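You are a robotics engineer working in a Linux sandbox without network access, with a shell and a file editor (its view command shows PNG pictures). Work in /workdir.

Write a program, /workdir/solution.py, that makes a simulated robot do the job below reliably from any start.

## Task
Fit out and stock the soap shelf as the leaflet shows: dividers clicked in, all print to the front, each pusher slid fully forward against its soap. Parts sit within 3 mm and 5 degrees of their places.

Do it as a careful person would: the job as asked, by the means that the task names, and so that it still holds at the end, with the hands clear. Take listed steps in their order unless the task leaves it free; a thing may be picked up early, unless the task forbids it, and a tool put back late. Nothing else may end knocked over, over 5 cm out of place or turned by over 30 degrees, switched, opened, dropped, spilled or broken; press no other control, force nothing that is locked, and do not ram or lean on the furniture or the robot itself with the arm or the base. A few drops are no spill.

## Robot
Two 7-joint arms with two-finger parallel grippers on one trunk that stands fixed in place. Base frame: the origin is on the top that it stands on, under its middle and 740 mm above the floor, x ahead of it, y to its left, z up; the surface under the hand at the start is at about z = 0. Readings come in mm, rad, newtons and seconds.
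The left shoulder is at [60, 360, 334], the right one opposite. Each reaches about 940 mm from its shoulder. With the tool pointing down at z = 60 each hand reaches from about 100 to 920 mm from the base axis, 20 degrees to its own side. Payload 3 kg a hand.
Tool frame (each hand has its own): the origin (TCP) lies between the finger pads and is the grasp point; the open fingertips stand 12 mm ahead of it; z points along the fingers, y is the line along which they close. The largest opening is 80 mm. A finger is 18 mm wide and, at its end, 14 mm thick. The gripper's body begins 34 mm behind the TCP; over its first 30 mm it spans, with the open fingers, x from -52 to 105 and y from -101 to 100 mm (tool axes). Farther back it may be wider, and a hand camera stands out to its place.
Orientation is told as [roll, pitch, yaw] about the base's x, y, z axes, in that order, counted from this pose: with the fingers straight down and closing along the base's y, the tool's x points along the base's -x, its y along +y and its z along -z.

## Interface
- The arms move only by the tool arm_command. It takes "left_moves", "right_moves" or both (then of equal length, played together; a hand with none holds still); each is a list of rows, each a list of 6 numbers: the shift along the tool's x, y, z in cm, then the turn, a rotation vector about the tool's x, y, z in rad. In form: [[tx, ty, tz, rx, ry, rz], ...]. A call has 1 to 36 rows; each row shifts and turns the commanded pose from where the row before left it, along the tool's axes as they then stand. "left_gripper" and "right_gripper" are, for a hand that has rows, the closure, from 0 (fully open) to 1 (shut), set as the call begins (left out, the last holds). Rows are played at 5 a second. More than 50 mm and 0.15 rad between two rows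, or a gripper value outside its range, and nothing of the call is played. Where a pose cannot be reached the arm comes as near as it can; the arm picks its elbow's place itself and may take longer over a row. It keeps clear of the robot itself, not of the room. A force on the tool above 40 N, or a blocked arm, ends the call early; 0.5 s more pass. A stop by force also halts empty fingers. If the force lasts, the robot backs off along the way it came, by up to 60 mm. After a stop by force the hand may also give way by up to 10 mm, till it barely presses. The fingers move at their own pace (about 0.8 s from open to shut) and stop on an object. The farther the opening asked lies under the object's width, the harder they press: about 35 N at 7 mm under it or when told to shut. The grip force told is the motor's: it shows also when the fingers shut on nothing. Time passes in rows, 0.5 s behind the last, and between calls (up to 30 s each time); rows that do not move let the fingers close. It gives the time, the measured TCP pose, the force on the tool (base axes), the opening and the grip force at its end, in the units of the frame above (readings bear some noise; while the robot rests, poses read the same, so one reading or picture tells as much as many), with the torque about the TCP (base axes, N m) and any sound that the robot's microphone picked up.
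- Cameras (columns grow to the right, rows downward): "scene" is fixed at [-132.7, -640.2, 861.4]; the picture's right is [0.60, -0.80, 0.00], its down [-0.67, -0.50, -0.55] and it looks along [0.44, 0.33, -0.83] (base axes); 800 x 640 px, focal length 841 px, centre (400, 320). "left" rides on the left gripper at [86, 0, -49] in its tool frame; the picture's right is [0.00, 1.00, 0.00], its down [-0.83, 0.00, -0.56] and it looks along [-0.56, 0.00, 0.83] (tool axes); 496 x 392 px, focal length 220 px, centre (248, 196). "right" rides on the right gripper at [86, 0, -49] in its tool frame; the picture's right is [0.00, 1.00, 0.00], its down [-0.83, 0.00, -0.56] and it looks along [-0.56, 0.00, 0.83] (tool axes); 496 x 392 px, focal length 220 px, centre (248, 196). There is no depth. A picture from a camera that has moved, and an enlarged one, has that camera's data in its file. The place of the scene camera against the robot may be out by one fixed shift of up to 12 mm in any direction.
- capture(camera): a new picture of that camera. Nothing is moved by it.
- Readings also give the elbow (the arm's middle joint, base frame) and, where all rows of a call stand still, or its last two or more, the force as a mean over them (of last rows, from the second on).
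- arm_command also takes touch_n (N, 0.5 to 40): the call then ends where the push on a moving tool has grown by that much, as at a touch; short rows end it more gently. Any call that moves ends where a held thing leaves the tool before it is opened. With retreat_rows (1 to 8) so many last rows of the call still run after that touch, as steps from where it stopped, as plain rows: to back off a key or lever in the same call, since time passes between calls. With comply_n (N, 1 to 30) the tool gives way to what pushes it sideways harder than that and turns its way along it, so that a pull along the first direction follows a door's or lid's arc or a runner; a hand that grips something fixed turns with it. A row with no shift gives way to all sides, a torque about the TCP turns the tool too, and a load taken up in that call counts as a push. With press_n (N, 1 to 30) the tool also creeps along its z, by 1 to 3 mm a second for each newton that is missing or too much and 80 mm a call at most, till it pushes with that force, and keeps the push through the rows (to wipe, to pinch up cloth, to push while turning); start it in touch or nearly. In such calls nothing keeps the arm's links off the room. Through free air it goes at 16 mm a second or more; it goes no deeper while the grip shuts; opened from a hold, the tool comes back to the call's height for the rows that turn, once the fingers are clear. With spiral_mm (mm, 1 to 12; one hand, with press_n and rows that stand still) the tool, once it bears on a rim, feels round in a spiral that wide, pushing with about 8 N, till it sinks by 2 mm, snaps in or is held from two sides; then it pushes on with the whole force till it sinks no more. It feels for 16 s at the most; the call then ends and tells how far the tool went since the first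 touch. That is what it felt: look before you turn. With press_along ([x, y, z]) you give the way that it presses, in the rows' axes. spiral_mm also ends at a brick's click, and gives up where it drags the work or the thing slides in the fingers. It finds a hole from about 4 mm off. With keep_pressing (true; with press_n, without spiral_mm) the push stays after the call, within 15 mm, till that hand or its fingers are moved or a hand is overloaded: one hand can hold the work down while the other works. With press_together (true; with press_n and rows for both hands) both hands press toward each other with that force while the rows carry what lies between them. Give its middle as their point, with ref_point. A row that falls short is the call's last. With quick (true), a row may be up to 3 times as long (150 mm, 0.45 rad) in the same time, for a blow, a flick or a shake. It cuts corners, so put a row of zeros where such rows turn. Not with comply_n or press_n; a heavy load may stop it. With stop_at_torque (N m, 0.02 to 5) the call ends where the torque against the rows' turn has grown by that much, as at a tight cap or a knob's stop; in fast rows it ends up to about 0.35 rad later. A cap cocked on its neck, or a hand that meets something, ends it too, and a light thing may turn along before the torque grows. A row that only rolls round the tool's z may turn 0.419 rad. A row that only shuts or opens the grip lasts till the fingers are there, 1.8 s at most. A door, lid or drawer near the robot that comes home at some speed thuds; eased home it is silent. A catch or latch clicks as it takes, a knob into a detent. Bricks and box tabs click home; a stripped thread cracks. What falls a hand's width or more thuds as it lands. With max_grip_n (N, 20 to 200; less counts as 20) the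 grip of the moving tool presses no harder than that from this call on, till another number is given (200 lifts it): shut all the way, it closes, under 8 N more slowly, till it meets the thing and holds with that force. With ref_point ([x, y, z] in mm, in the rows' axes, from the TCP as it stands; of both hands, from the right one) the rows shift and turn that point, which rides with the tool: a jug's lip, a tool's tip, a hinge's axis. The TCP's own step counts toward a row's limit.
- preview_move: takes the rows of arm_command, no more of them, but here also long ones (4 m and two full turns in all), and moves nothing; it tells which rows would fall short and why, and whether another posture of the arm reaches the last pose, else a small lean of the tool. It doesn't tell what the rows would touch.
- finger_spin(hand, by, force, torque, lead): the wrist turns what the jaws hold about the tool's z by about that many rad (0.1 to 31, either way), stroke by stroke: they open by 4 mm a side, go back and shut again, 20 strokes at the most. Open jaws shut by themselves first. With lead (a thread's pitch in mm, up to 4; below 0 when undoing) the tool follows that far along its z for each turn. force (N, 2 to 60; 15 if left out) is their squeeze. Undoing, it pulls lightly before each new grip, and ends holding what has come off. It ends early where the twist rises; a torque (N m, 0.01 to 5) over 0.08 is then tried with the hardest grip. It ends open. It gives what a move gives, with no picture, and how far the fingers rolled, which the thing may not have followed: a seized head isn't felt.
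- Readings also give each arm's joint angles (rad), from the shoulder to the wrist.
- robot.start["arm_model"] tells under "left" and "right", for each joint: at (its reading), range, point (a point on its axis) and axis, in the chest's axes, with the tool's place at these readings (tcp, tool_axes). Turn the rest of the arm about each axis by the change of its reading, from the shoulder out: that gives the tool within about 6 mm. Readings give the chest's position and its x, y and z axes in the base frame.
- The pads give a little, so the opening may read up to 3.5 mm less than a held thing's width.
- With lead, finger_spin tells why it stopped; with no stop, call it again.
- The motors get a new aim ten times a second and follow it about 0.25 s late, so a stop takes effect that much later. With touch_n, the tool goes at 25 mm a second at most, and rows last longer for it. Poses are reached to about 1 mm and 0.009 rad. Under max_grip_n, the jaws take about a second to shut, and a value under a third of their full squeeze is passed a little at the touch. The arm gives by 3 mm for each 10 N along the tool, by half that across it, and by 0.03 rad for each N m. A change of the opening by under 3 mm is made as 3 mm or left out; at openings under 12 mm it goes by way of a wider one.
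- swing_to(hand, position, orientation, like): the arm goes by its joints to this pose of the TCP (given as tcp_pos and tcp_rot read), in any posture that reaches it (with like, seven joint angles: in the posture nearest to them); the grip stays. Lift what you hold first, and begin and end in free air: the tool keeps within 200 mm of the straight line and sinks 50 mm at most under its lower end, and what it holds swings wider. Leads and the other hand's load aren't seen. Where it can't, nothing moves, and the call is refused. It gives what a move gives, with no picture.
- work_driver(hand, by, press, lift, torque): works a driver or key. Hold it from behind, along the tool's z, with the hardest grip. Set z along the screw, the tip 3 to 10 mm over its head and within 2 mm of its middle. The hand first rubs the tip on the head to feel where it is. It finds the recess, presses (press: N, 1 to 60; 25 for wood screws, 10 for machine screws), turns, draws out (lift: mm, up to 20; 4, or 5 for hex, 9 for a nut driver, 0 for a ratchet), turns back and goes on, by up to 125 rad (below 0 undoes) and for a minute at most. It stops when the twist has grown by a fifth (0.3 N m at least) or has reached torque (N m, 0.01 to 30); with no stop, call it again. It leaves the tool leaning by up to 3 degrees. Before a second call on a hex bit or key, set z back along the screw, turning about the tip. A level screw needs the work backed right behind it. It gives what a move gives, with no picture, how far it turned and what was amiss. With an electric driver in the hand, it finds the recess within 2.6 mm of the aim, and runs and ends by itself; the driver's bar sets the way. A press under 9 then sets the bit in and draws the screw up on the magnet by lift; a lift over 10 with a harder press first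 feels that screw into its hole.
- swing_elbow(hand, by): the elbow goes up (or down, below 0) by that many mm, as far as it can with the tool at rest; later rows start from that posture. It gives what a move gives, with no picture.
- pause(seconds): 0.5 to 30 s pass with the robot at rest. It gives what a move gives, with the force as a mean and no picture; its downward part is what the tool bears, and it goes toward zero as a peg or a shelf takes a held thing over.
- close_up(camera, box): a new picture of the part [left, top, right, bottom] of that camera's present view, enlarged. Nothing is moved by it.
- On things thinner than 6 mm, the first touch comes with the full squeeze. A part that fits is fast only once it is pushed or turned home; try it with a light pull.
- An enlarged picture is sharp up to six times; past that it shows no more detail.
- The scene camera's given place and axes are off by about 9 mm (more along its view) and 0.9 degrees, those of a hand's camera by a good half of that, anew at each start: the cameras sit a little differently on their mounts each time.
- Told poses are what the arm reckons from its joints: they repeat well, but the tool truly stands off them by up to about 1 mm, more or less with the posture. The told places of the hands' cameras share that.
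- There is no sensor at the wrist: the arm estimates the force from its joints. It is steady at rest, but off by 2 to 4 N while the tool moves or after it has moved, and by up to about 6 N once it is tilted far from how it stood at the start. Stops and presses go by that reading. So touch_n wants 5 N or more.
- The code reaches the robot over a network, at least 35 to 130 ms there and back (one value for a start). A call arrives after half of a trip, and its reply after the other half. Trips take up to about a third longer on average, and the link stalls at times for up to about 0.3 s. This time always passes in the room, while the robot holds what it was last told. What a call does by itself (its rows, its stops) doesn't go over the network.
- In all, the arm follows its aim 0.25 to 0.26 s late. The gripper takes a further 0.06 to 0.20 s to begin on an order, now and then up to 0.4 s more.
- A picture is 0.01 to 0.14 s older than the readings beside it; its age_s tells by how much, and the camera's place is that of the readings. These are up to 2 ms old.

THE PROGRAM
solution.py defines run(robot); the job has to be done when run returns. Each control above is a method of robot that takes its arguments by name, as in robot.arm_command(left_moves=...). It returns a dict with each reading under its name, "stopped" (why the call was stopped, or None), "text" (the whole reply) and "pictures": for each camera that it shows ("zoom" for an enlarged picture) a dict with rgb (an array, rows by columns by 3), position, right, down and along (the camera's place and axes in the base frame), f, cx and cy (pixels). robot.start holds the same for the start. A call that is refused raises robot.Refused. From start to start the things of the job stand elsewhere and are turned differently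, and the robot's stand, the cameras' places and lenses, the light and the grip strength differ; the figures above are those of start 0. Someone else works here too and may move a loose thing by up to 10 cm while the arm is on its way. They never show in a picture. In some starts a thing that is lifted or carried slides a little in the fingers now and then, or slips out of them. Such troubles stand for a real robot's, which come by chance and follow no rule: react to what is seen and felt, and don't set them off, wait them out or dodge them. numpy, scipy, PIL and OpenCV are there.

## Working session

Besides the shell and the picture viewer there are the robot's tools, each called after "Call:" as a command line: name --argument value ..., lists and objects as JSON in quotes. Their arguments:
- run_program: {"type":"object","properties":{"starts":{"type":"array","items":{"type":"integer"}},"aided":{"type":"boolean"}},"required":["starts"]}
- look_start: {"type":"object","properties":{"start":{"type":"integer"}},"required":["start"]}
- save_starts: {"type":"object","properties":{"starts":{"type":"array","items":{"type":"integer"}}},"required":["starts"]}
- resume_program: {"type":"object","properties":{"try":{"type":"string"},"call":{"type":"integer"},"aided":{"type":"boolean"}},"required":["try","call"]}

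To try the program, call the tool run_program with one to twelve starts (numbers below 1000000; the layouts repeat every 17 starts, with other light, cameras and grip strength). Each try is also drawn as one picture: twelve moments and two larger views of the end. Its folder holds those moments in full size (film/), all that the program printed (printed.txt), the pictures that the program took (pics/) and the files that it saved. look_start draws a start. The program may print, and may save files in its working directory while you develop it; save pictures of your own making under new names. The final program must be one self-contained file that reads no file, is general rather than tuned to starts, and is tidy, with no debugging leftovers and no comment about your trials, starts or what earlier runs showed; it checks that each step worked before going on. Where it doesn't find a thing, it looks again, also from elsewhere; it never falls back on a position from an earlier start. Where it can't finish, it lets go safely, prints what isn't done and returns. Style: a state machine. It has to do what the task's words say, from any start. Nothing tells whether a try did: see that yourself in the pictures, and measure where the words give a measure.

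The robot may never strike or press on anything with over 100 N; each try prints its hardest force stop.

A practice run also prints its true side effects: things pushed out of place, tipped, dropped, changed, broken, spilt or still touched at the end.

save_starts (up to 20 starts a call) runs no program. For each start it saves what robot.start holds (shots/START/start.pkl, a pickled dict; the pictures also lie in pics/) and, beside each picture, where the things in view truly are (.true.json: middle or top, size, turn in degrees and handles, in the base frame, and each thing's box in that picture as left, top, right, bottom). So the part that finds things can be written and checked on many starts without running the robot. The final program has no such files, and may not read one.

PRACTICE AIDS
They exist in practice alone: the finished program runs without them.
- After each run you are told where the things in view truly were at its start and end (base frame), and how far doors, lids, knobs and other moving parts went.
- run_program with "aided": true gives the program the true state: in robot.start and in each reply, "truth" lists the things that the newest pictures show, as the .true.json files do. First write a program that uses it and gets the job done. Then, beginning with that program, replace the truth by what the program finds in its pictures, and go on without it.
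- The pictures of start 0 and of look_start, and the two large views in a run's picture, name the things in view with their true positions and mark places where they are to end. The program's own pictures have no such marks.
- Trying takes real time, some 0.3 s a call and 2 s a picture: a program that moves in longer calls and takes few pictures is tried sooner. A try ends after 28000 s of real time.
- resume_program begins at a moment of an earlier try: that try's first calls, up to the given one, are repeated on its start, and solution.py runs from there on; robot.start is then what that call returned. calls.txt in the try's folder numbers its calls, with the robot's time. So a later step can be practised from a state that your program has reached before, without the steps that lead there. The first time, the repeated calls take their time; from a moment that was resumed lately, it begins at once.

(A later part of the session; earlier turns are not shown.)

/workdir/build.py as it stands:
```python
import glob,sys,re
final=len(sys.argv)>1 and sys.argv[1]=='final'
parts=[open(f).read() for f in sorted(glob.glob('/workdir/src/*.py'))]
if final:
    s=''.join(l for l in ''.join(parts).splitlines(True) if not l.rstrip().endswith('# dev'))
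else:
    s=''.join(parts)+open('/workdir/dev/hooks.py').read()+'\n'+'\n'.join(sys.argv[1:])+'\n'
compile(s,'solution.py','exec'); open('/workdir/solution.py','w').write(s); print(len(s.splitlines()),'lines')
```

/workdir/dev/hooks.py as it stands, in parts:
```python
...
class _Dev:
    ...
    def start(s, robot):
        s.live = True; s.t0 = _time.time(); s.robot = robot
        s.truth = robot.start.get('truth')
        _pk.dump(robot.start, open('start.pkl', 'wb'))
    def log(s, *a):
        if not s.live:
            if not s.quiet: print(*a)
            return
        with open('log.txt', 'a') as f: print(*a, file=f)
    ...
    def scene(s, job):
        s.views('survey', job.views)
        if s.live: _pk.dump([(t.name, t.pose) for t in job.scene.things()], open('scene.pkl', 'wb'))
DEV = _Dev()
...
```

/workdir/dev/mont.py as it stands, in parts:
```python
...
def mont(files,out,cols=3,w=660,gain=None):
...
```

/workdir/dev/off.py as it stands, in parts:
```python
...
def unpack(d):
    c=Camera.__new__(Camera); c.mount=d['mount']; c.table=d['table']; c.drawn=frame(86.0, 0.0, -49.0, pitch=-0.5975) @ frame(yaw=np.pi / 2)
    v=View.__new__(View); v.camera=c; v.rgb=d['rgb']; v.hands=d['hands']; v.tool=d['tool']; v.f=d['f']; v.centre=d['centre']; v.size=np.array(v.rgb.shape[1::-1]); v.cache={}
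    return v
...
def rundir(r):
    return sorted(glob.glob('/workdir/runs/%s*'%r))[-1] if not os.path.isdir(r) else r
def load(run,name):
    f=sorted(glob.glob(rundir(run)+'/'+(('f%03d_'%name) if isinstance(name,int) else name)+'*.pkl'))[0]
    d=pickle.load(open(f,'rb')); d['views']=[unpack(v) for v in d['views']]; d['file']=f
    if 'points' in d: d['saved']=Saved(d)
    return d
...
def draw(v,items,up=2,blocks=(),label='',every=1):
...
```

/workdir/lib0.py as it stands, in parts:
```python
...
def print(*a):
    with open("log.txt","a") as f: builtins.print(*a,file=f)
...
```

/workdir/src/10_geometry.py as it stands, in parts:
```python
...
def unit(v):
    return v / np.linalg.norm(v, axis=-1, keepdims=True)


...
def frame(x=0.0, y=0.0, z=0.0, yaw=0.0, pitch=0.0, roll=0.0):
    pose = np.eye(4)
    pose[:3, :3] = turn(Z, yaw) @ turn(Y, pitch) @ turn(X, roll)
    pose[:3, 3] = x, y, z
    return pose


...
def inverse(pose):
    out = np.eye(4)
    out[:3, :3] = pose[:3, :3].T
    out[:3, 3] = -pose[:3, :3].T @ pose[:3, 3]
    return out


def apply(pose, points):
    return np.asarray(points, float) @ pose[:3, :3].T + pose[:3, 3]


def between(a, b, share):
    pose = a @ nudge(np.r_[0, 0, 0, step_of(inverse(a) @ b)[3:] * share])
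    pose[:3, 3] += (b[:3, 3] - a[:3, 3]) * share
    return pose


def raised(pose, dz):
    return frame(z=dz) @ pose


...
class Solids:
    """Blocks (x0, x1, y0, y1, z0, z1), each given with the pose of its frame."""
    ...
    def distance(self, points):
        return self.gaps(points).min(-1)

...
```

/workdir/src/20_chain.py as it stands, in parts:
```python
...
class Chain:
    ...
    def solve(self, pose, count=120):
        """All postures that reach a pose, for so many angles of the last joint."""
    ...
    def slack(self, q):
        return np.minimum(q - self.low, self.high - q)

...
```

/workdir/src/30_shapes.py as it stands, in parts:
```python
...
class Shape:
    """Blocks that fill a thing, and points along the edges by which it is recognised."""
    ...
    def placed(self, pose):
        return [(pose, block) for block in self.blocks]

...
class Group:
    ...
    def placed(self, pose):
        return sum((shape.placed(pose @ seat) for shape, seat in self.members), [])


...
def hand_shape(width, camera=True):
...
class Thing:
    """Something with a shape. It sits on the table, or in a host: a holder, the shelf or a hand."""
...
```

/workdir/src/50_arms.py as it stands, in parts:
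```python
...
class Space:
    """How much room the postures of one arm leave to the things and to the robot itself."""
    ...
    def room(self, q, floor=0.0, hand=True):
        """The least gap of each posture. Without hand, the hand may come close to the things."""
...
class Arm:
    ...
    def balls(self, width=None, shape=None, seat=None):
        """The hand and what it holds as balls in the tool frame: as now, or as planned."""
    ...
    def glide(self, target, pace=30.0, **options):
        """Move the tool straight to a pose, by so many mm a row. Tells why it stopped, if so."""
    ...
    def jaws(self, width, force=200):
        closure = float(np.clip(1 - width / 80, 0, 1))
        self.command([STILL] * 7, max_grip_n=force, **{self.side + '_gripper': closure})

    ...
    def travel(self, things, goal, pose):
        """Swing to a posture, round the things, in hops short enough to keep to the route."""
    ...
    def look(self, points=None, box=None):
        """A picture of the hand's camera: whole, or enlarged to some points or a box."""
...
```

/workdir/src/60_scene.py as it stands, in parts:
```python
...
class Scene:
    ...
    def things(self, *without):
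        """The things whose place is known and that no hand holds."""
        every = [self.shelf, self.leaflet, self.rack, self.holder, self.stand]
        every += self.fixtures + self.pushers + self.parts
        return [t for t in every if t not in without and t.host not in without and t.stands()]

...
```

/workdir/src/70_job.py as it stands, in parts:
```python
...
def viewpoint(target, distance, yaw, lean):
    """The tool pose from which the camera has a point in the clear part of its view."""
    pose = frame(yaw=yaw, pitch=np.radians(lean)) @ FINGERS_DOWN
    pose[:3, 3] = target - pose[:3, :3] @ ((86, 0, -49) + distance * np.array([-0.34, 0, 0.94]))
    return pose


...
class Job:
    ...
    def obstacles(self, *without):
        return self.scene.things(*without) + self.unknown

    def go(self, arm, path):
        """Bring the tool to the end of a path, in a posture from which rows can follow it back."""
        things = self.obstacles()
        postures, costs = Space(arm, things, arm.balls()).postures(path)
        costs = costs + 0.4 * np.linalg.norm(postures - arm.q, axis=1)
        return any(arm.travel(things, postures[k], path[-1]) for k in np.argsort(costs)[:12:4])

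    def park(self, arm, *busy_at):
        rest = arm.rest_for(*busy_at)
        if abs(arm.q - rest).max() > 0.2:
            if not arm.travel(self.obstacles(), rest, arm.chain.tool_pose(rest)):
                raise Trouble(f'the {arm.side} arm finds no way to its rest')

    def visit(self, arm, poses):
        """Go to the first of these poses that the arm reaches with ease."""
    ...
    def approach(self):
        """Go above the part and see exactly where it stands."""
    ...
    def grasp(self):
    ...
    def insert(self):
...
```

```bash
cd /workdir; grep -c "== carry" runs/0*/log.txt | grep -v ":0" | tr '\n' ' '; echo; grep -H "left the tool" runs/0*/log.txt | cut -c1-150; echo; grep -H -B1 "wide" runs/02[01]*/log.txt | sed -e 's/runs.//' -e 's/.log.txt//' | grep -v '^--' | cut -c1-130 | awk 'NR%2==1{a=$0} NR%2==0{print a; print $0}' | head -60
```

```text
runs/013_start13/log.txt:5 runs/014_start13/log.txt:2 runs/017_start13/log.txt:11 runs/019_start13/log.txt:12 runs/019_start15/log.txt:13 runs/021_start0/log.txt:15 runs/021_start12/log.txt:12 runs/021_start16/log.txt:15 runs/021_start17/log.txt:9 runs/021_start2/log.txt:4 
runs/021_start16/log.txt:    swing l [140. -41. 327.] [ 0.36 -0.64  0.81  2.5   0.76  1.26  0.57] dq 0.25 stopped (left hand): the held thing left the
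runs/021_start17/log.txt:    glide l [ 516.8 -219.3  207.8] err [-0.1 -0.2 -0.3] [ 2. -1.  2.] F [ 1. -0.  2.] w 0.0  heard: thud | stopped in row 7 (
runs/021_start2/log.txt:    glide l [ 349.9 -248.2   80.4] err [-0.6  0.6 42.1] [ 2. -1. -4.] F [-1. -1.  0.] w 0.0  stopped in row 4 (left hand): the
runs/021_start3/log.txt:    glide r [ 345.1 -434.8  178.9] err [-0.6  0.3  0.7] [-2. -1. -3.] F [-0.  2.  0.] w 0.0  heard: thud | stopped in row 7 (r

021_start0-   fit 131 held rose ticket sup 0.00 n 0 d [0. 0. 0.] [0. 0. 0.]
021_start0:   fit 132 wide rose ticket sup 0.00 n 0 d [0. 0. 0.] [0. 0. 0.]
021_start0-   fit 137 held ocean ticket sup 0.75 n 233 d [0.55 0.2  0.42] [-1.  -2.7  0.8]
021_start0:   fit 138 wide ocean ticket sup 0.87 n 232 d [0.76 0.13 0.53] [2.5 6.2 0.5]
021_start12-   fit 015 held divider sup 0.76 n 226 d [-0.26 -0.1   0.01] [3.4 1.7 3.1]
021_start12:   fit 016 wide divider sup 0.84 n 239 d [ 1.4  -0.07  0.22] [ 6.3 46.3  5.6]
021_start12-   fit 019 held divider sup 0.79 n 233 d [-1.77 -0.07 -0.11] [-5.4 -2.2  0.6]
021_start12:   fit 020 wide divider sup 0.90 n 219 d [-3.3   0.01 -2.34] [  0.4 -63.8  -1.6]
021_start12-   fit 028 held divider sup 0.83 n 217 d [0.12 0.21 0.27] [1.4 0.7 2.5]
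021_start12:   fit 029 wide divider sup 0.93 n 215 d [0.   0.36 2.45] [-3.   1.1  1.2]
021_start12-   fit 034 held divider sup 0.84 n 205 d [-0.95  0.21  0.1 ] [2.5 0.9 4.5]
021_start12:   fit 035 wide divider sup 0.89 n 203 d [-0.94  0.49  3.82] [0.7 3.1 2.3]
021_start12-   fit 046 held divider sup 0.73 n 82 d [-1.01 -0.07  1.11] [-3.7 -1.6 -2. ]
021_start12:   fit 047 wide divider sup 0.80 n 82 d [-1.93 -0.07 -1.17] [ -4.4 -31.5  -1.3]
021_start12-   fit 076 held ocean soap sup 0.80 n 172 d [ 0.12 -0.88  0.96] [ 5.1  1.1 -6.8]
021_start12:   fit 077 wide ocean soap sup 0.90 n 172 d [ 0.18 -0.92  0.68] [ 7.3  0.5 -2.9]
021_start12-   fit 080 held ocean soap sup 0.85 n 172 d [-0.02  0.47 -0.7 ] [-0.7 -1.4  0.9]
021_start12:   fit 081 wide ocean soap sup 0.93 n 172 d [ 0.02  0.75 -0.43] [-5.8 -0.9  2.1]
021_start12-   fit 086 held lemon soap sup 0.75 n 194 d [-0.12 -1.06  0.9 ] [-4.7  1.5 -0.1]
021_start12:   fit 087 wide lemon soap sup 0.84 n 194 d [-0.05 -0.5   1.04] [-13.2   6.4   1.2]
021_start12-   fit 111 held rose soap sup 0.92 n 184 d [-0.2  -0.01  0.66] [-4.  -8.9  3.4]
021_start12:   fit 112 wide rose soap sup 1.00 n 185 d [-0.21  0.5   0.7 ] [-12.1  -8.2   1.6]
021_start16-   fit 136 held ocean ticket sup 0.77 n 221 d [0.43 0.   0.67] [ 8.4 -4.7 -0.6]
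021_start16:   fit 137 wide ocean ticket sup 0.83 n 221 d [0.07 0.08 0.48] [  5.9 -18.8  -1.5]
021_start17-   fit 042 held divider sup 0.88 n 175 d [0.05 0.16 0.63] [-0.2 -0.9  1.4]
021_start17:   fit 043 wide divider sup 0.96 n 170 d [-0.67  0.22  2.15] [ -2.4 -25.4   2.8]
021_start17-   fit 051 held front stop sup 0.86 n 185 d [ 0.37 -1.27 -0.48] [10.4  9.   5.7]
021_start17:   fit 052 wide front stop sup 0.93 n 174 d [ 0.1  -1.9  -1.13] [-7.3  0.4 -4.3]
021_start17-   fit 076 held ocean soap sup 0.83 n 168 d [ 0.17  0.   -0.58] [ 2.5  3.7 -2.9]
021_start17:   fit 077 wide ocean soap sup 0.94 n 168 d [ 0.11 -0.01 -0.23] [-2.3  1.8 -2.9]
021_start17-   fit 090 held rose soap sup 0.32 n 152 d [-0.18  0.54  0.41] [ 3.5 -0.7  1.8]
021_start17:   fit 091 wide rose soap sup 0.48 n 147 d [-0.21 -3.48 -7.84] [172.3   4.7   2.3]
021_start2-   fit 018 held divider sup 0.77 n 293 d [-1.62  0.14 -1.12] [-0.  -6.7 -0.5]
021_start2:   fit 019 wide divider sup 0.85 n 280 d [-0.16  0.03 -4.04] [-1.2 15.9 -1.3]
021_start2-   fit 032 held divider sup 0.85 n 300 d [-0.19  0.1   1.02] [-8.5 -1.  -2.3]
021_start2:   fit 033 wide divider sup 0.90 n 302 d [-0.02  0.1   1.42] [-9.4 11.9 -2.6]
021_start2-   fit 036 held divider sup 0.71 n 304 d [-1.25  0.16  0.9 ] [ 1.5 -3.4 -0.6]
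021_start2:   fit 037 wide divider sup 0.85 n 307 d [0.45 0.18 0.26] [-1.4 15.4 -0.6]
021_start2-   fit 045 held divider sup 0.44 n 268 d [-0.29  0.72  0.24] [ -0.5   2.7 -13.4]
021_start2:   fit 046 wide divider sup 0.42 n 245 d [-7.22  0.04 -4.05] [   1.9 -144.7    2.3]
021_start3-   fit 015 held divider sup 0.30 n 231 d [-0.51 -0.84 -0.49] [-3.2 -0.2 10.5]
021_start3:   fit 016 wide divider sup 0.58 n 206 d [  9.35  -0.44 -13.81] [ 1.2 16.8  3.4]
```

View /workdir/runs/021_start3/film.png

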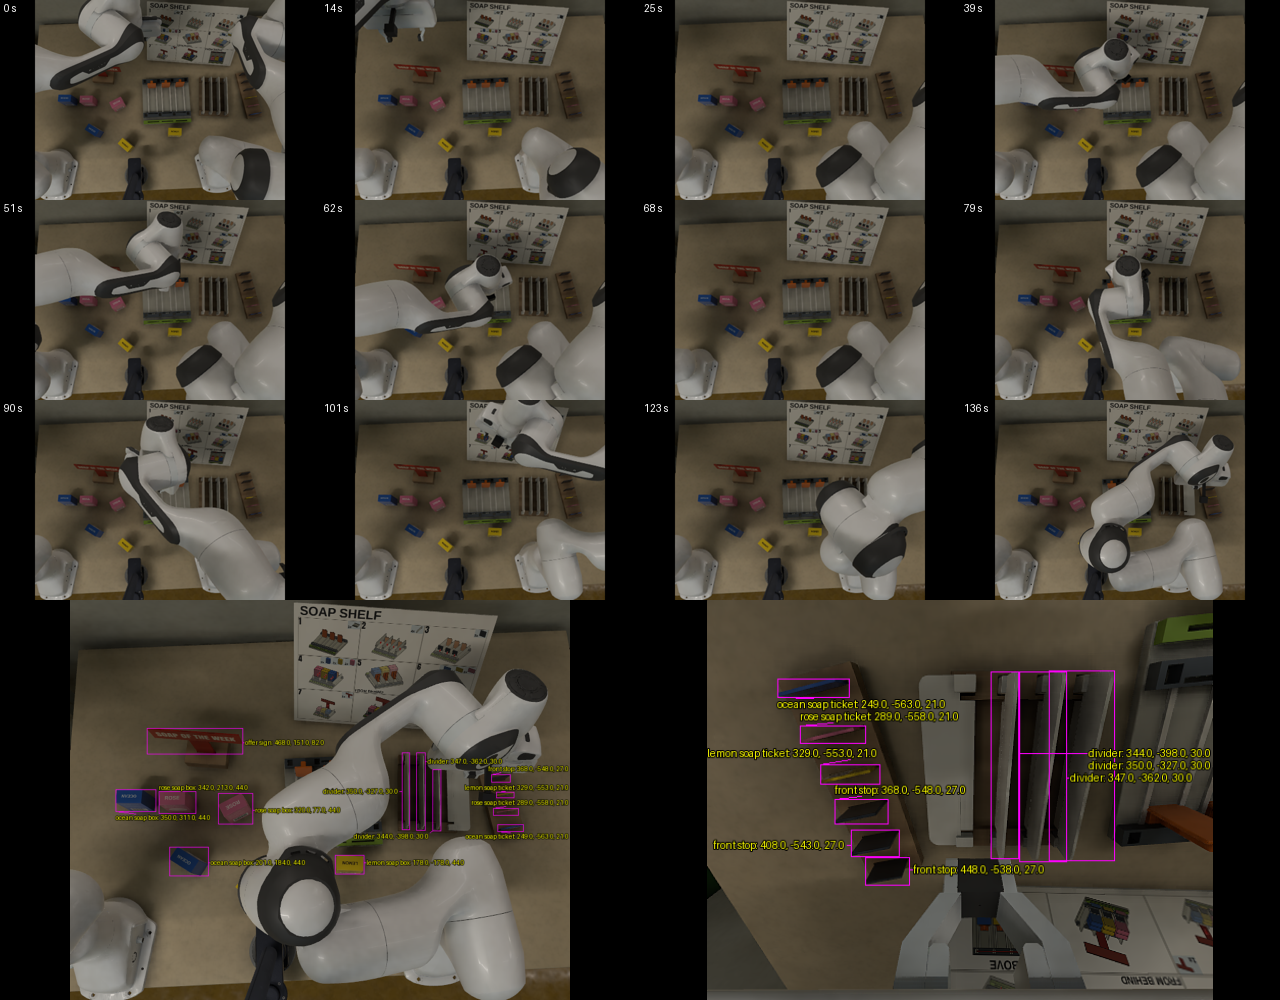

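```bash
cd /workdir
cat dev/x3.py | head -50; ls runs/021_start2/s0* | head -5; grep "== " runs/021_start2/log.txt | head -6; python3 - <<'E'
import pickle
s=pickle.load(open('shots/2/start.pkl','rb'))
import numpy as np
print(np.round(s['arm_model']['left']['range'],2).tolist())
E
```

```text
def gaps(job, arm, q):
    c, r = arm.chain.balls(q[None], arm.balls()); c = c[0]; out = {}
    for t in job.scene.fixtures:
        if t.name == 'wall': continue
        d = Solids(t.shape.placed(t.pose)).distance(c) - r; d[:4] = 999
        name = t.name if t.name != 'arm base' else ('ownbase' if t.pose[1, 3] * arm.outward > 0 else 'otherbase')
        out[name] = (round(float(d.min())), int(d.argmin()))
    oc, orad = arm.other.chain.balls(arm.other.q[None], arm.other.balls())
    d = cdist(c, oc[0]) - r[:, None] - orad
    out['other'] = (round(float(d.min())), *map(int, np.unravel_index(d.argmin(), d.shape)))
    sp = Space(arm, job.scene.fixtures, arm.balls()); a, b = sp.pairs
    d = np.linalg.norm(c[a] - c[b], axis=1) - r[a] - r[b]
    out['own'] = (round(float(d.min())), int(a[d.argmin()]), int(b[d.argmin()]))
    return out
def swing_test(job):
    log = DEV.log; DEV.log = lambda *a: None
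    for arm in job.arms: job.park(arm)
    rng = np.random.default_rng(1); data = []
    for arm in job.arms:
        home = frame(380, 60 * arm.outward, 300) @ FINGERS_DOWN
        for kind, centre in (('other', (60, -360 * arm.outward)), ('boom', (-20, 0)), ('own', (60, 360 * arm.outward))):
            n = 0
            for _ in range(4000):
                if n >= 28: break
                b = rng.uniform(-1.3, 1.3); r = rng.uniform(110, 300)
                pose = frame(centre[0] + r * np.cos(b), centre[1] + r * np.sin(b), rng.uniform(175, 230), rng.uniform(-3, 3), rng.choice([0, 0, .3, -.3])) @ FINGERS_DOWN
                qs = arm.chain.solve(pose); qs = qs[arm.chain.slack(qs).min(1) > 0.06] if len(qs) else qs
                if not len(qs): continue
                q = qs[(abs(qs[:, [2, 4]]).sum(1) + rng.uniform(0, .5, len(qs))).argmin()]; g = gaps(job, arm, q)
                key = {'other': ('other', 'otherbase'), 'boom': ('boom', 'post'), 'own': ('own', 'ownbase')}[kind]
                mine = min(g[k][0] for k in key); rest = min(v[0] for k, v in g.items() if k not in key and k not in ('own', 'ownbase'))
                if not ((25 < mine < 100) if kind == 'other' else (0 < mine < 70)) or rest < 95: continue
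                n += 1
                try:
                    arm.swing(q, pose); res = 'ok dq %.2f' % abs(arm.q - q).max()
                except arm.robot.Refused as why: res = 'NO ' + str(why)[:40]
                except Trouble: res = 'stopped'
                data.append((kind, mine, arm.side[0], {k: g[k] for k in key}, res))
        job.park(arm)
    for d in sorted(data, key=lambda d: d[:2]): log(*d)
runs/021_start2/s0085_approach.pkl
runs/021_start2/s0085_choose.pkl
runs/021_start2/s0085_next_step.pkl
runs/021_start2/s0092_grasp.pkl
runs/021_start2/s0100_carry.pkl
== survey  call 0 t=0 real=0
== calibrate  call 31 t=27 real=16
== take_stock  call 85 t=108 real=48
== next_step  call 85 t=108 real=72
== choose  call 85 t=108 real=72
== approach  call 85 t=108 real=73
[[-2.86, 2.86], [-1.73, 1.73], [-2.86, 2.86], [0.1, 3.04], [-2.86, 2.86], [-0.58, 3.12], [-3.65, 2.08]]
```

```bash
cd /workdir; cat > dev/x4.py <<'E'
def tool(p, z, x):
    T = np.eye(4); z = unit(np.array(z, float)); x = unit(np.array(x, float)); T[:3, :3] = np.column_stack([x, np.cross(z, x), z]); T[:3, 3] = p; return T
def straight(arm, pose):
    qs = arm.chain.solve(pose); qs = qs[arm.chain.slack(qs).min(1) > 0.2]
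    sp = Space(arm, JOB.obstacles(), arm.balls()); room = sp.room(qs)
    cost = abs(qs[:, [2, 4]]).sum(1) * .3 - np.minimum(room, 30) / 10
    q = qs[cost.argmin()]; DEV.log('goal', q, room[cost.argmin()])
    return arm.travel(JOB.obstacles(), q, pose)
def near_test(job):
    global JOB; JOB = job
    A, B = job.arms
    for name, TA, wa, TB, wb in (
        ('A edge camdown, B edge cam away', tool((380, 10.5, 265), (0, -1, 0), (0, 0, -1)), 52, tool((380, 0, 292), (0, 0, -1), (0, -1, 0)), 68),
        ('A edge camdown, B edge cam over A', tool((380, 10.5, 265), (0, -1, 0), (0, 0, -1)), 52, tool((380, 0, 292), (0, 0, -1), (0, 1, 0)), 68),
        ('A edge camdown, B face', tool((380, 10.5, 265), (0, -1, 0), (0, 0, -1)), 44, tool((380, 0, 292), (0, 0, -1), (-1, 0, 0)), 17),
        ('A across, B edge cam away', tool((380, 10.5, 276), (0, -1, 0), (1, 0, 0)), 33, tool((380, 0, 292), (0, 0, -1), (0, -1, 0)), 68)):
        DEV.log('#####', name)
        job.park(B); A.jaws(wa); B.jaws(wb)
        DEV.log(straight(A, TA), straight(B, raised(TB, 130)))
        r = B.robot.preview_move(right_moves=[[0, 0, 1.0, 0, 0, 0]] * 14)
        DEV.log('preview', r['text'][:600])
        B.glide(raised(TB, 40), 10, touch_n=8); B.glide(TB, 4, touch_n=8)
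        ha, hb = hand_shape(A.width), hand_shape(B.width)
        DEV.log('gap', Solids(ha.placed(A.pose)).distance(apply(B.pose, hb.hull)).min())
        B.robot.capture(camera='right'); B.robot.capture(camera='left')
        B.glide(raised(TB, 130))
E
python3 build.py "$(cat dev/x4.py)" "DEV.opts=dict(resume='/workdir/runs/021_start2/s0085_next_step.pkl',script=near_test)"
```

```text
1712 lines
```

Call:
resume_program --try "021_start2" --call 85

```text
start 2: the program ran to its end; ended at 225 s after 64 calls; force stops 0; side effects: none; picture: runs/022_start2/film.png
truly, at the start (base frame, mm): front stop middle [344.0, -533.0, 27.0], turned -83.0 degrees; rose soap ticket middle [265.0, -542.0, 21.0], turned -83.0 degrees; rose soap box middle [92.0, 58.0, 44.0], turned 6.0 degrees; front stop middle [384.0, -528.0, 27.0], turned -83.0 degrees; lemon soap ticket middle [304.0, -538.0, 21.0], turned -83.0 degrees; lemon soap box middle [551.0, 92.0, 44.0], turned -23.0 degrees; lemon soap box middle [159.0, 181.0, 44.0], turned -73.0 degrees; front stop middle [423.0, -523.0, 27.0], turned -83.0 degrees; ocean soap ticket middle [225.0, -547.0, 21.0], turned -83.0 degrees; ocean soap box middle [102.0, -69.0, 44.0], turned 146.0 degrees; offer sign middle [435.0, 105.0, 82.0], turned -101.0 degrees; divider middle [310.0, -310.0, 30.0], turned -94.0 degrees; divider middle [308.0, -345.0, 30.0], turned -94.0 degrees; divider middle [305.0, -381.0, 30.0], turned -94.0 degrees; divider middle [302.0, -417.0, 30.0], turned -94.0 degrees; ticket holder middle [324.0, -535.0, 8.0], turned -83.0 degrees
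truly, at the end (base frame, mm): front stop middle [344.0, -533.0, 27.0], turned -83.0 degrees; rose soap ticket middle [265.0, -542.0, 21.0], turned -83.0 degrees; rose soap box middle [271.0, 154.0, 44.0], turned 141.0 degrees; rose soap box middle [92.0, 58.0, 44.0], turned 6.0 degrees; front stop middle [384.0, -528.0, 27.0], turned -83.0 degrees; lemon soap ticket middle [304.0, -538.0, 21.0], turned -83.0 degrees; lemon soap box middle [551.0, 92.0, 44.0], turned -23.0 degrees; lemon soap box middle [159.0, 181.0, 44.0], turned -73.0 degrees; front stop middle [423.0, -523.0, 27.0], turned -83.0 degrees; ocean soap ticket middle [225.0, -547.0, 21.0], turned -83.0 degrees; ocean soap box middle [405.0, 345.0, 44.0], turned -48.0 degrees; ocean soap box middle [102.0, -69.0, 44.0], turned 146.0 degrees; offer sign middle [435.0, 105.0, 82.0], turned -101.0 degrees; divider middle [310.0, -310.0, 30.0], turned -94.0 degrees; divider middle [308.0, -345.0, 30.0], turned -94.0 degrees; divider middle [305.0, -381.0, 30.0], turned -94.0 degrees
truly, parts that move: left pusher slides from 0 (shut) to 118 (open) mm: -0 at the start, -0 to -0 on the way, -0 at the end; middle pusher slides from 0 (shut) to 118 (open) mm: -0 at the start, -0 to -0 on the way, -0 at the end; right pusher slides from 0 (shut) to 118 (open) mm: -0 at the start, -0 to -0 on the way, -0 at the end
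solution.py:1693: UserWarning: Gimbal lock detected. Setting third angle to zero since it is not possible to uniquely determine all angles.
  return arm.travel(JOB.obstacles(), q, pose)
```

```bash
cd /workdir; cut -c1-330 runs/022_start2/log.txt; ls runs/022_start2/pics
```

```text
##### A edge camdown, B edge cam away
goal [ 1.32 -0.04 -0.86  2.71  1.98  1.34 -2.73] 19.815872192382812
    swing l [380.  10. 265.] [ 1.32 -0.04 -0.86  2.71  1.98  1.34 -2.73] dq 0.09  
goal [ 0.91 -0.25 -0.06  2.11 -0.02  1.28 -0.71] 82.41067299683297
    swing r [ 463. -477.  409.] [-0.86 -0.53  0.47  2.34  0.3   1.26 -0.49] dq 0.05  
True True
preview every row is in reach
    glide r [380.   0. 332.] err [ 0.2  0.1 -0.2] [2. 0. 1.] F [ 2. -0.  2.] w 67.8 {'touch_n': 8} 
    glide r [380.   0. 292.] err [0.1 0.1 0.4] [ 0.  0. -7.] F [ 1. -0.  0.] w 67.8 {'touch_n': 8} 
gap 6.092346
    glide r [380.   0. 422.] err [ 0.   0.  -0.5] [-2.  2.  1.] F [1. 0. 1.] w 67.8  
##### A edge camdown, B edge cam over A
goal [ 1.32 -0.04 -0.86  2.71  1.98  1.34 -2.73] 19.815872192382812
    swing l [380.  10. 265.] [ 1.32 -0.04 -0.86  2.71  1.98  1.34 -2.73] dq 0.09  
goal [ 2.19 -0.65 -1.07  2.08 -0.57  1.44 -3.41] 82.74872467378955
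True True
preview every row is in reach
    glide r [380.   0. 332.] err [ 0.  -0.4 -1. ] [ 2.  2. -0.] F [-0.  0.  1.] w 67.8 {'touch_n': 8} 
    glide r [380.   0. 292.] err [0.5 0.1 0. ] [ 2.  3. -0.] F [0. 0. 2.] w 67.8 {'touch_n': 8} 
gap 5.591919
    glide r [380.   0. 422.] err [-1.2  0.2 -0.1] [ 2. -5. -0.] F [1. 2. 2.] w 67.8  
##### A edge camdown, B face
goal [ 1.32 -0.04 -0.86  2.71  1.98  1.34 -2.73] 19.815872192382812
    swing l [380.  10. 265.] [ 1.32 -0.04 -0.86  2.71  1.98  1.34 -2.73] dq 0.09  
goal [ 0.75 -0.25  0.08  2.11  0.02  1.28  0.83] 69.4739289765188
True True
preview every row is in reach
    glide r [380.   0. 332.] err [-0.4  0.3  0. ] [-2. -0.  5.] F [-1. -1.  1.] w 17.0 {'touch_n': 8} 
    glide r [380.   0. 292.] err [-0.2  0.5  0.8] [-2.  0. -4.] F [ 0. -0.  1.] w 17.0 {'touch_n': 8} 
gap 10.065493
    glide r [380.   0. 422.] err [-0.4 -1.1 -0.8] [ 0.  0. -4.] F [1. 0. 1.] w 17.0  
##### A across, B edge cam away
goal [ 2.05 -1.53 -1.49  2.66  1.45  0.    1.79] 34.10462188720703
    swing l [385.  13. 320.] [ 1.37 -0.29 -0.89  2.7   1.89  1.12 -1.98] dq 0.06  
    swing l [392.  25. 358.] [ 1.51 -0.54 -1.01  2.69  1.8   0.89 -1.22] dq 0.06  
    swing l [401.  37. 373.] [ 1.64 -0.79 -1.13  2.68  1.71  0.67 -0.47] dq 0.05  
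    swing l [407.  43. 362.] [ 1.78 -1.03 -1.25  2.68  1.63  0.45  0.28] dq 0.05  
    swing l [380.  10. 276.] [ 2.05 -1.53 -1.49  2.66  1.45  0.    1.79] dq 0.06  
goal [ 0.91 -0.25 -0.06  2.11 -0.02  1.28 -0.71] 40.57220667600296
True True
preview every row is in reach
    glide r [380.   0. 332.] err [-1.   1.3 -0.5] [-0.  2.  1.] F [1. 0. 1.] w 67.8 {'touch_n': 8} 
    glide r [380.   0. 292.] err [-0.3  1.  35.8] [ 4. -5.  2.] F [ 1. -0.  2.] w 67.8 {'touch_n': 8} stopped in row 4 (right hand): TOUCH (hand on the other arm)
gap 0.06906128
    glide r [380.   0. 422.] err [-1.1  0.5  0.2] [-5.  2. -7.] F [1. 1. 1.] w 67.8  
121_right.json
121_right.png
122_left.json
122_left.png
140_right.json
140_right.png
141_left.json
141_left.png
159_right.json
159_right.png
160_left.json
160_left.png
178_right.json
178_right.png
179_left.json
179_left.png
```

```bash
cd /workdir; cat dev/mont.py | head -20; cd runs/022_start2/pics; python3 - <<'E'
import sys; sys.path.insert(0,'/workdir/dev')
from mont import mont
from PIL import Image
mont([Image.open(f) for f in ['121_right.png','140_right.png','159_right.png','122_left.png','141_left.png','160_left.png']],'/workdir/v/a.png',3,420)
E
```

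```text
import sys
from PIL import Image, ImageDraw
import numpy as np
def mont(files,out,cols=3,w=660,gain=None):
    ims=[f if isinstance(f,Image.Image) else Image.open(f).convert('RGB') for f in files]
    h=int(w*ims[0].size[1]/ims[0].size[0])
    rows=(len(ims)+cols-1)//cols
    W=Image.new('RGB',(cols*w,rows*h))
    for i,im in enumerate(ims):
        if gain:
            a=np.asarray(im).astype(float); a=255*np.clip(a/np.percentile(a,99.5),0,1)**0.8; im=Image.fromarray(a.astype(np.uint8))
        s=min(w/im.size[0],h/im.size[1])
        im=im.resize((int(im.size[0]*s),int(im.size[1]*s)),Image.LANCZOS)
        if isinstance(files[i],str): ImageDraw.Draw(im).text((3,3),files[i].split('/')[-1],fill=(255,255,0))
        W.paste(im,((i%cols)*w,(i//cols)*h))
    W.save(out)
if __name__=='__main__':
    mont(sys.argv[4:],sys.argv[1],int(sys.argv[2]),int(sys.argv[3]),gain=True)
```

View /workdir/v/a.png

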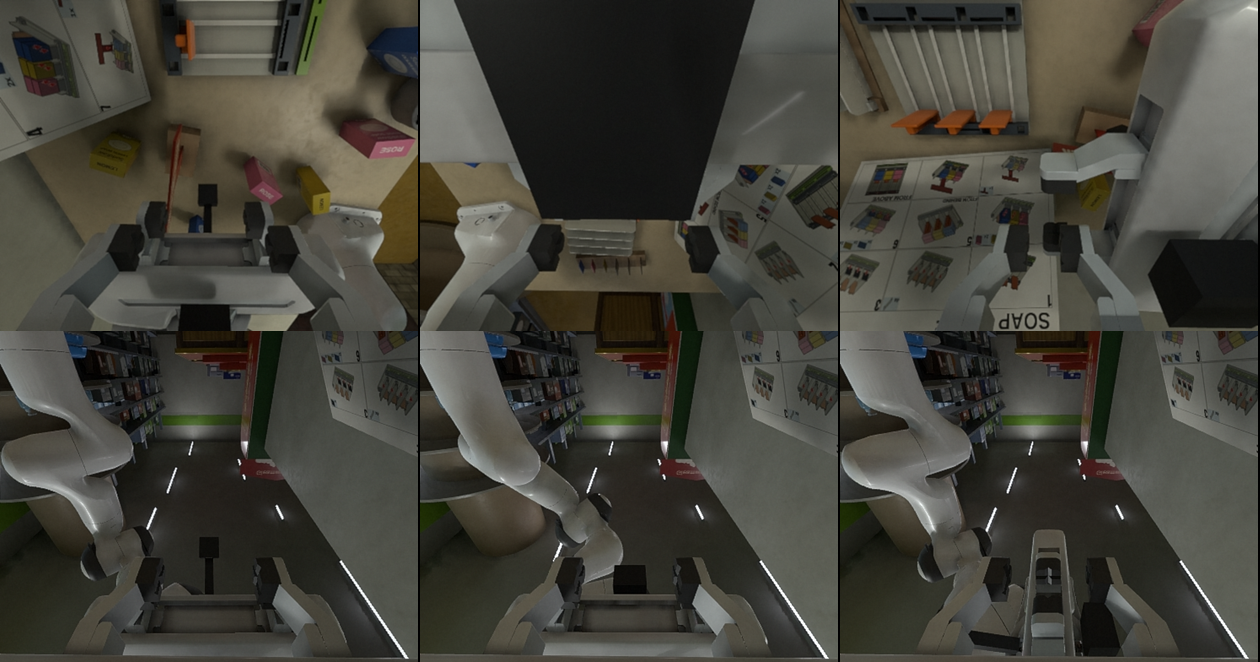

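```bash
cd /workdir; cat > dev/x5.py <<'E'
def take(job, part):
    place = next(p for s in job.steps for p in s if (p.shape, p.flavour) == (part.shape, part.flavour))
    plans = job.plans(part, place)
    if not plans: return None
    job.plan = min(plans, key=lambda p: p.cost)
    if job.approach() != job.grasp: return None
    job.grasp()
    return job.plan.arm
def ring(job, arm, at, name, size=150):
    views = []
    for yaw, lean in ((0, 0), (1.6, -10), (3.0, -10), (-1.6, -10), (0, -25)):
        poses = [viewpoint(at, 300 + more, yaw + d, lean) for d in (0, .4, -.4) for more in (0, 60)]
        if job.visit(arm, poses):
            views.append(arm.look(at + np.array(list(itertools.product((-size, size), (-size, size), (0, 60))))))
    DEV.views(name, views)
    _pk.dump(dict(at=at, truth=DEV.truth, things=[(t.name, t.flavour, t.pose, t.shape.blocks) for t in job.scene.things()]), open('k_%s.pkl' % name, 'wb'))
def drop_test(job):
    rng = np.random.default_rng(DEV.opts['seed']); sc = job.scene; n = 0
    order = [p for p in sc.parts if p.host is not sc.shelf]; order = [order[k] for k in rng.permutation(len(order))]
    for part in order[:DEV.opts.get('count', 99)]:
        try:
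            arm = take(job, part)
            if arm is None: DEV.log('NOT TAKEN', part.name); continue
            goal = sc.shelf.pose @ job.plan.place.seat; share = rng.choice([0, rng.uniform(.2, .8), rng.uniform(.2, .8), 1])
            if share:
                pose = between(part.pose, raised(goal, 125 - goal[2, 3]), share) @ frame(pitch=rng.normal(0, .06), roll=rng.normal(0, .06)) @ inverse(part.seat)
                job.go(arm, [raised(pose, 10)])
            at = part.pose[:3, 3] * (1, 1, 0)
            arm.jaws(min(80, arm.width + 25)); DEV.log('DROPPED', n, part.name, at, share, DEV.text)
            part.seat = part.host = arm.load = None
            arm.glide(raised(arm.pose, 80)); job.unknown = [Thing('unseen', Shape([(-150, 150, -150, 150, 0, 130)], spacing=500), frame(*at))]
            ring(job, arm, at, '%02d_%s' % (n, part.name.replace(' ', '_'))); n += 1; job.unknown = []
        except Trouble as why:
            DEV.log('TROUBLE', why); arm = job.plan.arm; arm.jaws(70); arm.glide(raised(arm.pose, 80))
            part.seat = part.host = arm.load = None
E
python3 build.py "$(cat dev/x5.py)" "DEV.opts=dict(resume='/workdir/runs/021_start2/s0085_next_step.pkl',script=drop_test,seed=1)"
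```

```text
1721 lines
```

Call:
resume_program --try "021_start2" --call 85 --aided true

```text
start 2: the program ran to its end; ended at 886 s after 532 calls; force stops 0; side effects: ps soap yellow0 was dropped, not set down; ps soap pink0 was dropped, not set down; ps soap blue0 was dropped, not set down; ps soap pink1 was dropped, not set down; picture: runs/023_start2/film.png
truly, at the start (base frame, mm): front stop middle [344.0, -533.0, 27.0], turned -83.0 degrees; rose soap ticket middle [265.0, -542.0, 21.0], turned -83.0 degrees; rose soap box middle [92.0, 58.0, 44.0], turned 6.0 degrees; front stop middle [384.0, -528.0, 27.0], turned -83.0 degrees; lemon soap ticket middle [304.0, -538.0, 21.0], turned -83.0 degrees; lemon soap box middle [551.0, 92.0, 44.0], turned -23.0 degrees; lemon soap box middle [159.0, 181.0, 44.0], turned -73.0 degrees; front stop middle [423.0, -523.0, 27.0], turned -83.0 degrees; ocean soap ticket middle [225.0, -547.0, 21.0], turned -83.0 degrees; ocean soap box middle [102.0, -69.0, 44.0], turned 146.0 degrees; offer sign middle [435.0, 105.0, 82.0], turned -101.0 degrees; divider middle [310.0, -310.0, 30.0], turned -94.0 degrees; divider middle [308.0, -345.0, 30.0], turned -94.0 degrees; divider middle [305.0, -381.0, 30.0], turned -94.0 degrees; divider middle [302.0, -417.0, 30.0], turned -94.0 degrees; ticket holder middle [324.0, -535.0, 8.0], turned -83.0 degrees
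truly, at the end (base frame, mm): front stop middle [344.0, -534.0, 27.0], turned -83.0 degrees; rose soap ticket middle [264.0, -541.0, 21.0], turned -83.0 degrees; rose soap box middle [271.0, 154.0, 44.0], turned 140.0 degrees; rose soap box middle [92.0, 58.0, 44.0], turned 5.0 degrees; front stop middle [372.0, -235.0, 22.0], turned -177.0 degrees; lemon soap ticket middle [253.0, -346.0, 25.0], turned -70.0 degrees; lemon soap box middle [550.0, 92.0, 44.0], turned -23.0 degrees; lemon soap box middle [159.0, 181.0, 44.0], turned -73.0 degrees; ocean soap box middle [426.0, 17.0, 16.0], turned -109.0 degrees; ocean soap box middle [353.0, -194.0, 38.0], turned -93.0 degrees; offer sign middle [306.0, -72.0, 59.0], turned -84.0 degrees; divider middle [311.0, -296.0, 26.0], turned -94.0 degrees; divider middle [309.0, -329.0, 21.0], turned -94.0 degrees; divider middle [304.0, -401.0, 17.0], turned 86.0 degrees; divider middle [326.0, -238.0, 24.0], turned 14.0 degrees; left pusher middle [407.0, -84.0, 44.0], slid to 0.1 (shut 0.0, open 118.0)
truly, parts that move: left pusher slides from 0 (shut) to 118 (open) mm: 0.1 at the start, 0.1 to 0.1 on the way, 0.1 at the end
```

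```bash
cd /workdir; grep -E "DROPPED|TROUBLE|NOT TAKEN|left the tool" runs/023_start2/log.txt | cut -c1-140; cd dev; cat > t20.py <<'E'
from off import *
fs=sorted(glob.glob(rundir(sys.argv[1])+'/v_[0-9]*.pkl')); ims=[]
for f in fs:
    vs=[unpack(v) for v in pickle.load(open(f,'rb'))['views']]
    if vs: ims.append(draw(vs[0],[],1,(),os.path.basename(f)+' %d'%len(vs)))
mont(ims,'/workdir/v/a.png',4,400)
E
python3 t20.py 023
```

```text
DROPPED 0 lemon soap [549.07  91.73   0.  ] 0.0 heard: thud
DROPPED 1 divider [ 311.25 -309.42    0.  ] 0.0 heard: thud
DROPPED 2 ocean ticket [ 227.02 -406.79    0.  ] 0.47209873368839095 
DROPPED 3 rose ticket [ 266.54 -542.11    0.  ] 0.0 
DROPPED 4 divider [ 326.25 -237.86    0.  ] 0.4911145846589811 
DROPPED 5 front stop [ 342.96 -365.71    0.  ] 0.36613472242722256 
DROPPED 6 rose soap [90.34 57.91  0.  ] 0.0 heard: thud
TROUBLE the left arm finds no way to its rest
DROPPED 7 ocean soap [343.8   27.22   0.  ] 0.5678019806318244 heard: thud
TROUBLE the fingers did not close on the divider
DROPPED 8 rose soap [271.42 153.11   0.  ] 0.0 heard: thud
TROUBLE the fingers did not close on the divider
DROPPED 9 ocean soap [ 297.91 -215.43    0.  ] 1.0 heard: thud
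DROPPED 10 lemon ticket [ 268.97 -340.66    0.  ] 0.5065333306799198 heard: thud
DROPPED 11 front stop [273.25 -83.23   0.  ] 1.0 heard: thud
DROPPED 12 front stop [ 343.41 -533.47    0.  ] 0.0 
DROPPED 13 sign [433.35 -77.1    0.  ] 0.7167700977066012 heard: thud, thud
```

View /workdir/v/a.png

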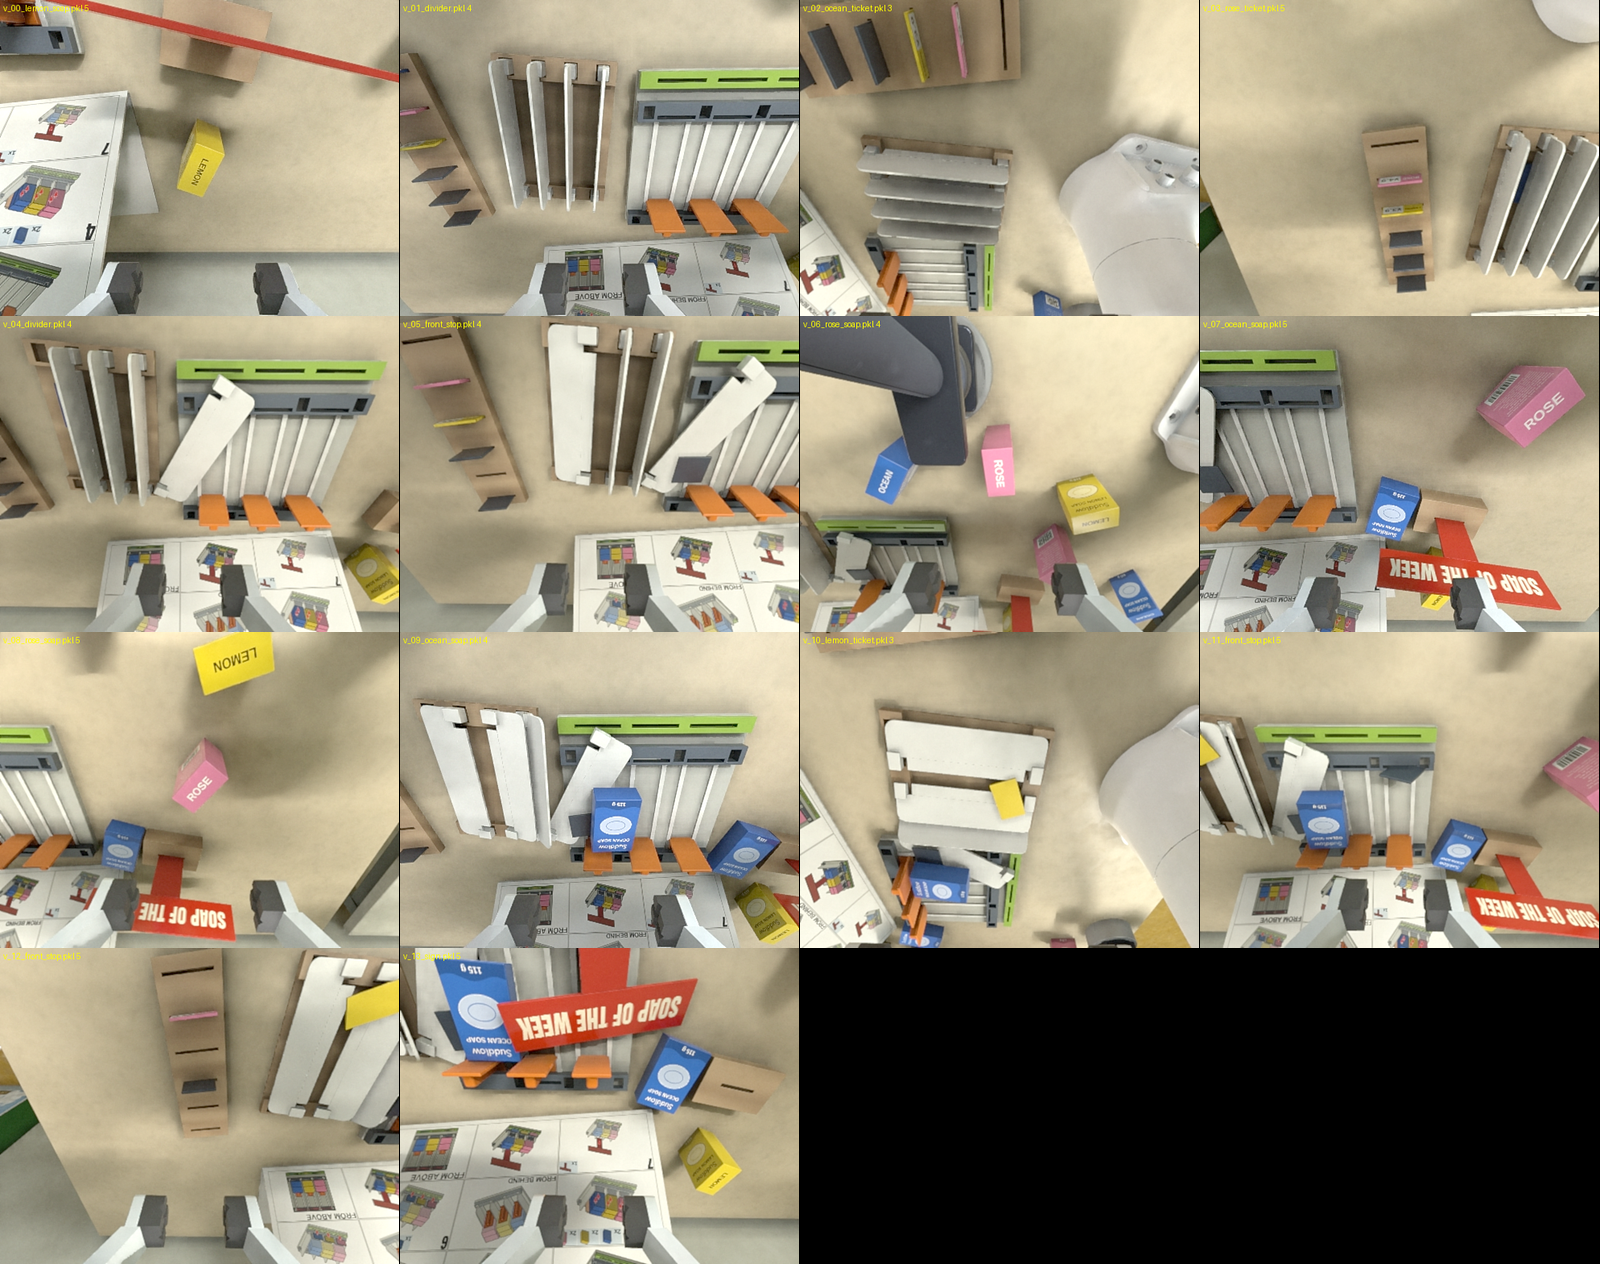

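```bash
cd /workdir/dev; ls ../runs/021_start16 ../runs/021_start0 | grep -E "ticket" | tr '\n' ' '; ls ../runs/023_start2 | grep -E "sign|ticket" | tr '\n' ' '; cat > t21.py <<'E'
from off import *
ims=[]
for run,name in [a.split(':') for a in sys.argv[1:]]:
    d=load(run,int(name)); ims.append(draw(d['views'][-1],[],1,(),os.path.basename(d['file'])))
mont(ims,'/workdir/v/a.png',3,496)
E
```

```text
f127_stored_rose_ticket.pkl f128_held_rose_ticket.pkl f131_held_rose_ticket.pkl f132_wide_rose_ticket.pkl f134_placed_rose_ticket.pkl f136_stored_ocean_ticket.pkl f137_held_ocean_ticket.pkl f138_wide_ocean_ticket.pkl f127_stored_rose_ticket.pkl f128_held_rose_ticket.pkl f131_held_rose_ticket.pkl f133_placed_rose_ticket.pkl f135_stored_ocean_ticket.pkl f136_held_ocean_ticket.pkl f137_wide_ocean_ticket.pkl f020_stored_ocean_ticket.pkl f021_held_ocean_ticket.pkl f023_stored_rose_ticket.pkl f024_held_rose_ticket.pkl f048_stored_lemon_ticket.pkl f049_held_lemon_ticket.pkl f057_stored_sign.pkl f058_held_sign.pkl k_02_ocean_ticket.pkl k_03_rose_ticket.pkl k_10_lemon_ticket.pkl k_13_sign.pkl v_02_ocean_ticket.pkl v_03_rose_ticket.pkl v_10_lemon_ticket.pkl v_13_sign.pkl 
```

```bash
cd /workdir/dev; python3 t21.py 021_start16:127 021_start16:128 021_start16:131 021_start0:128 023:49 023:58
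```

```text
(no output)
```

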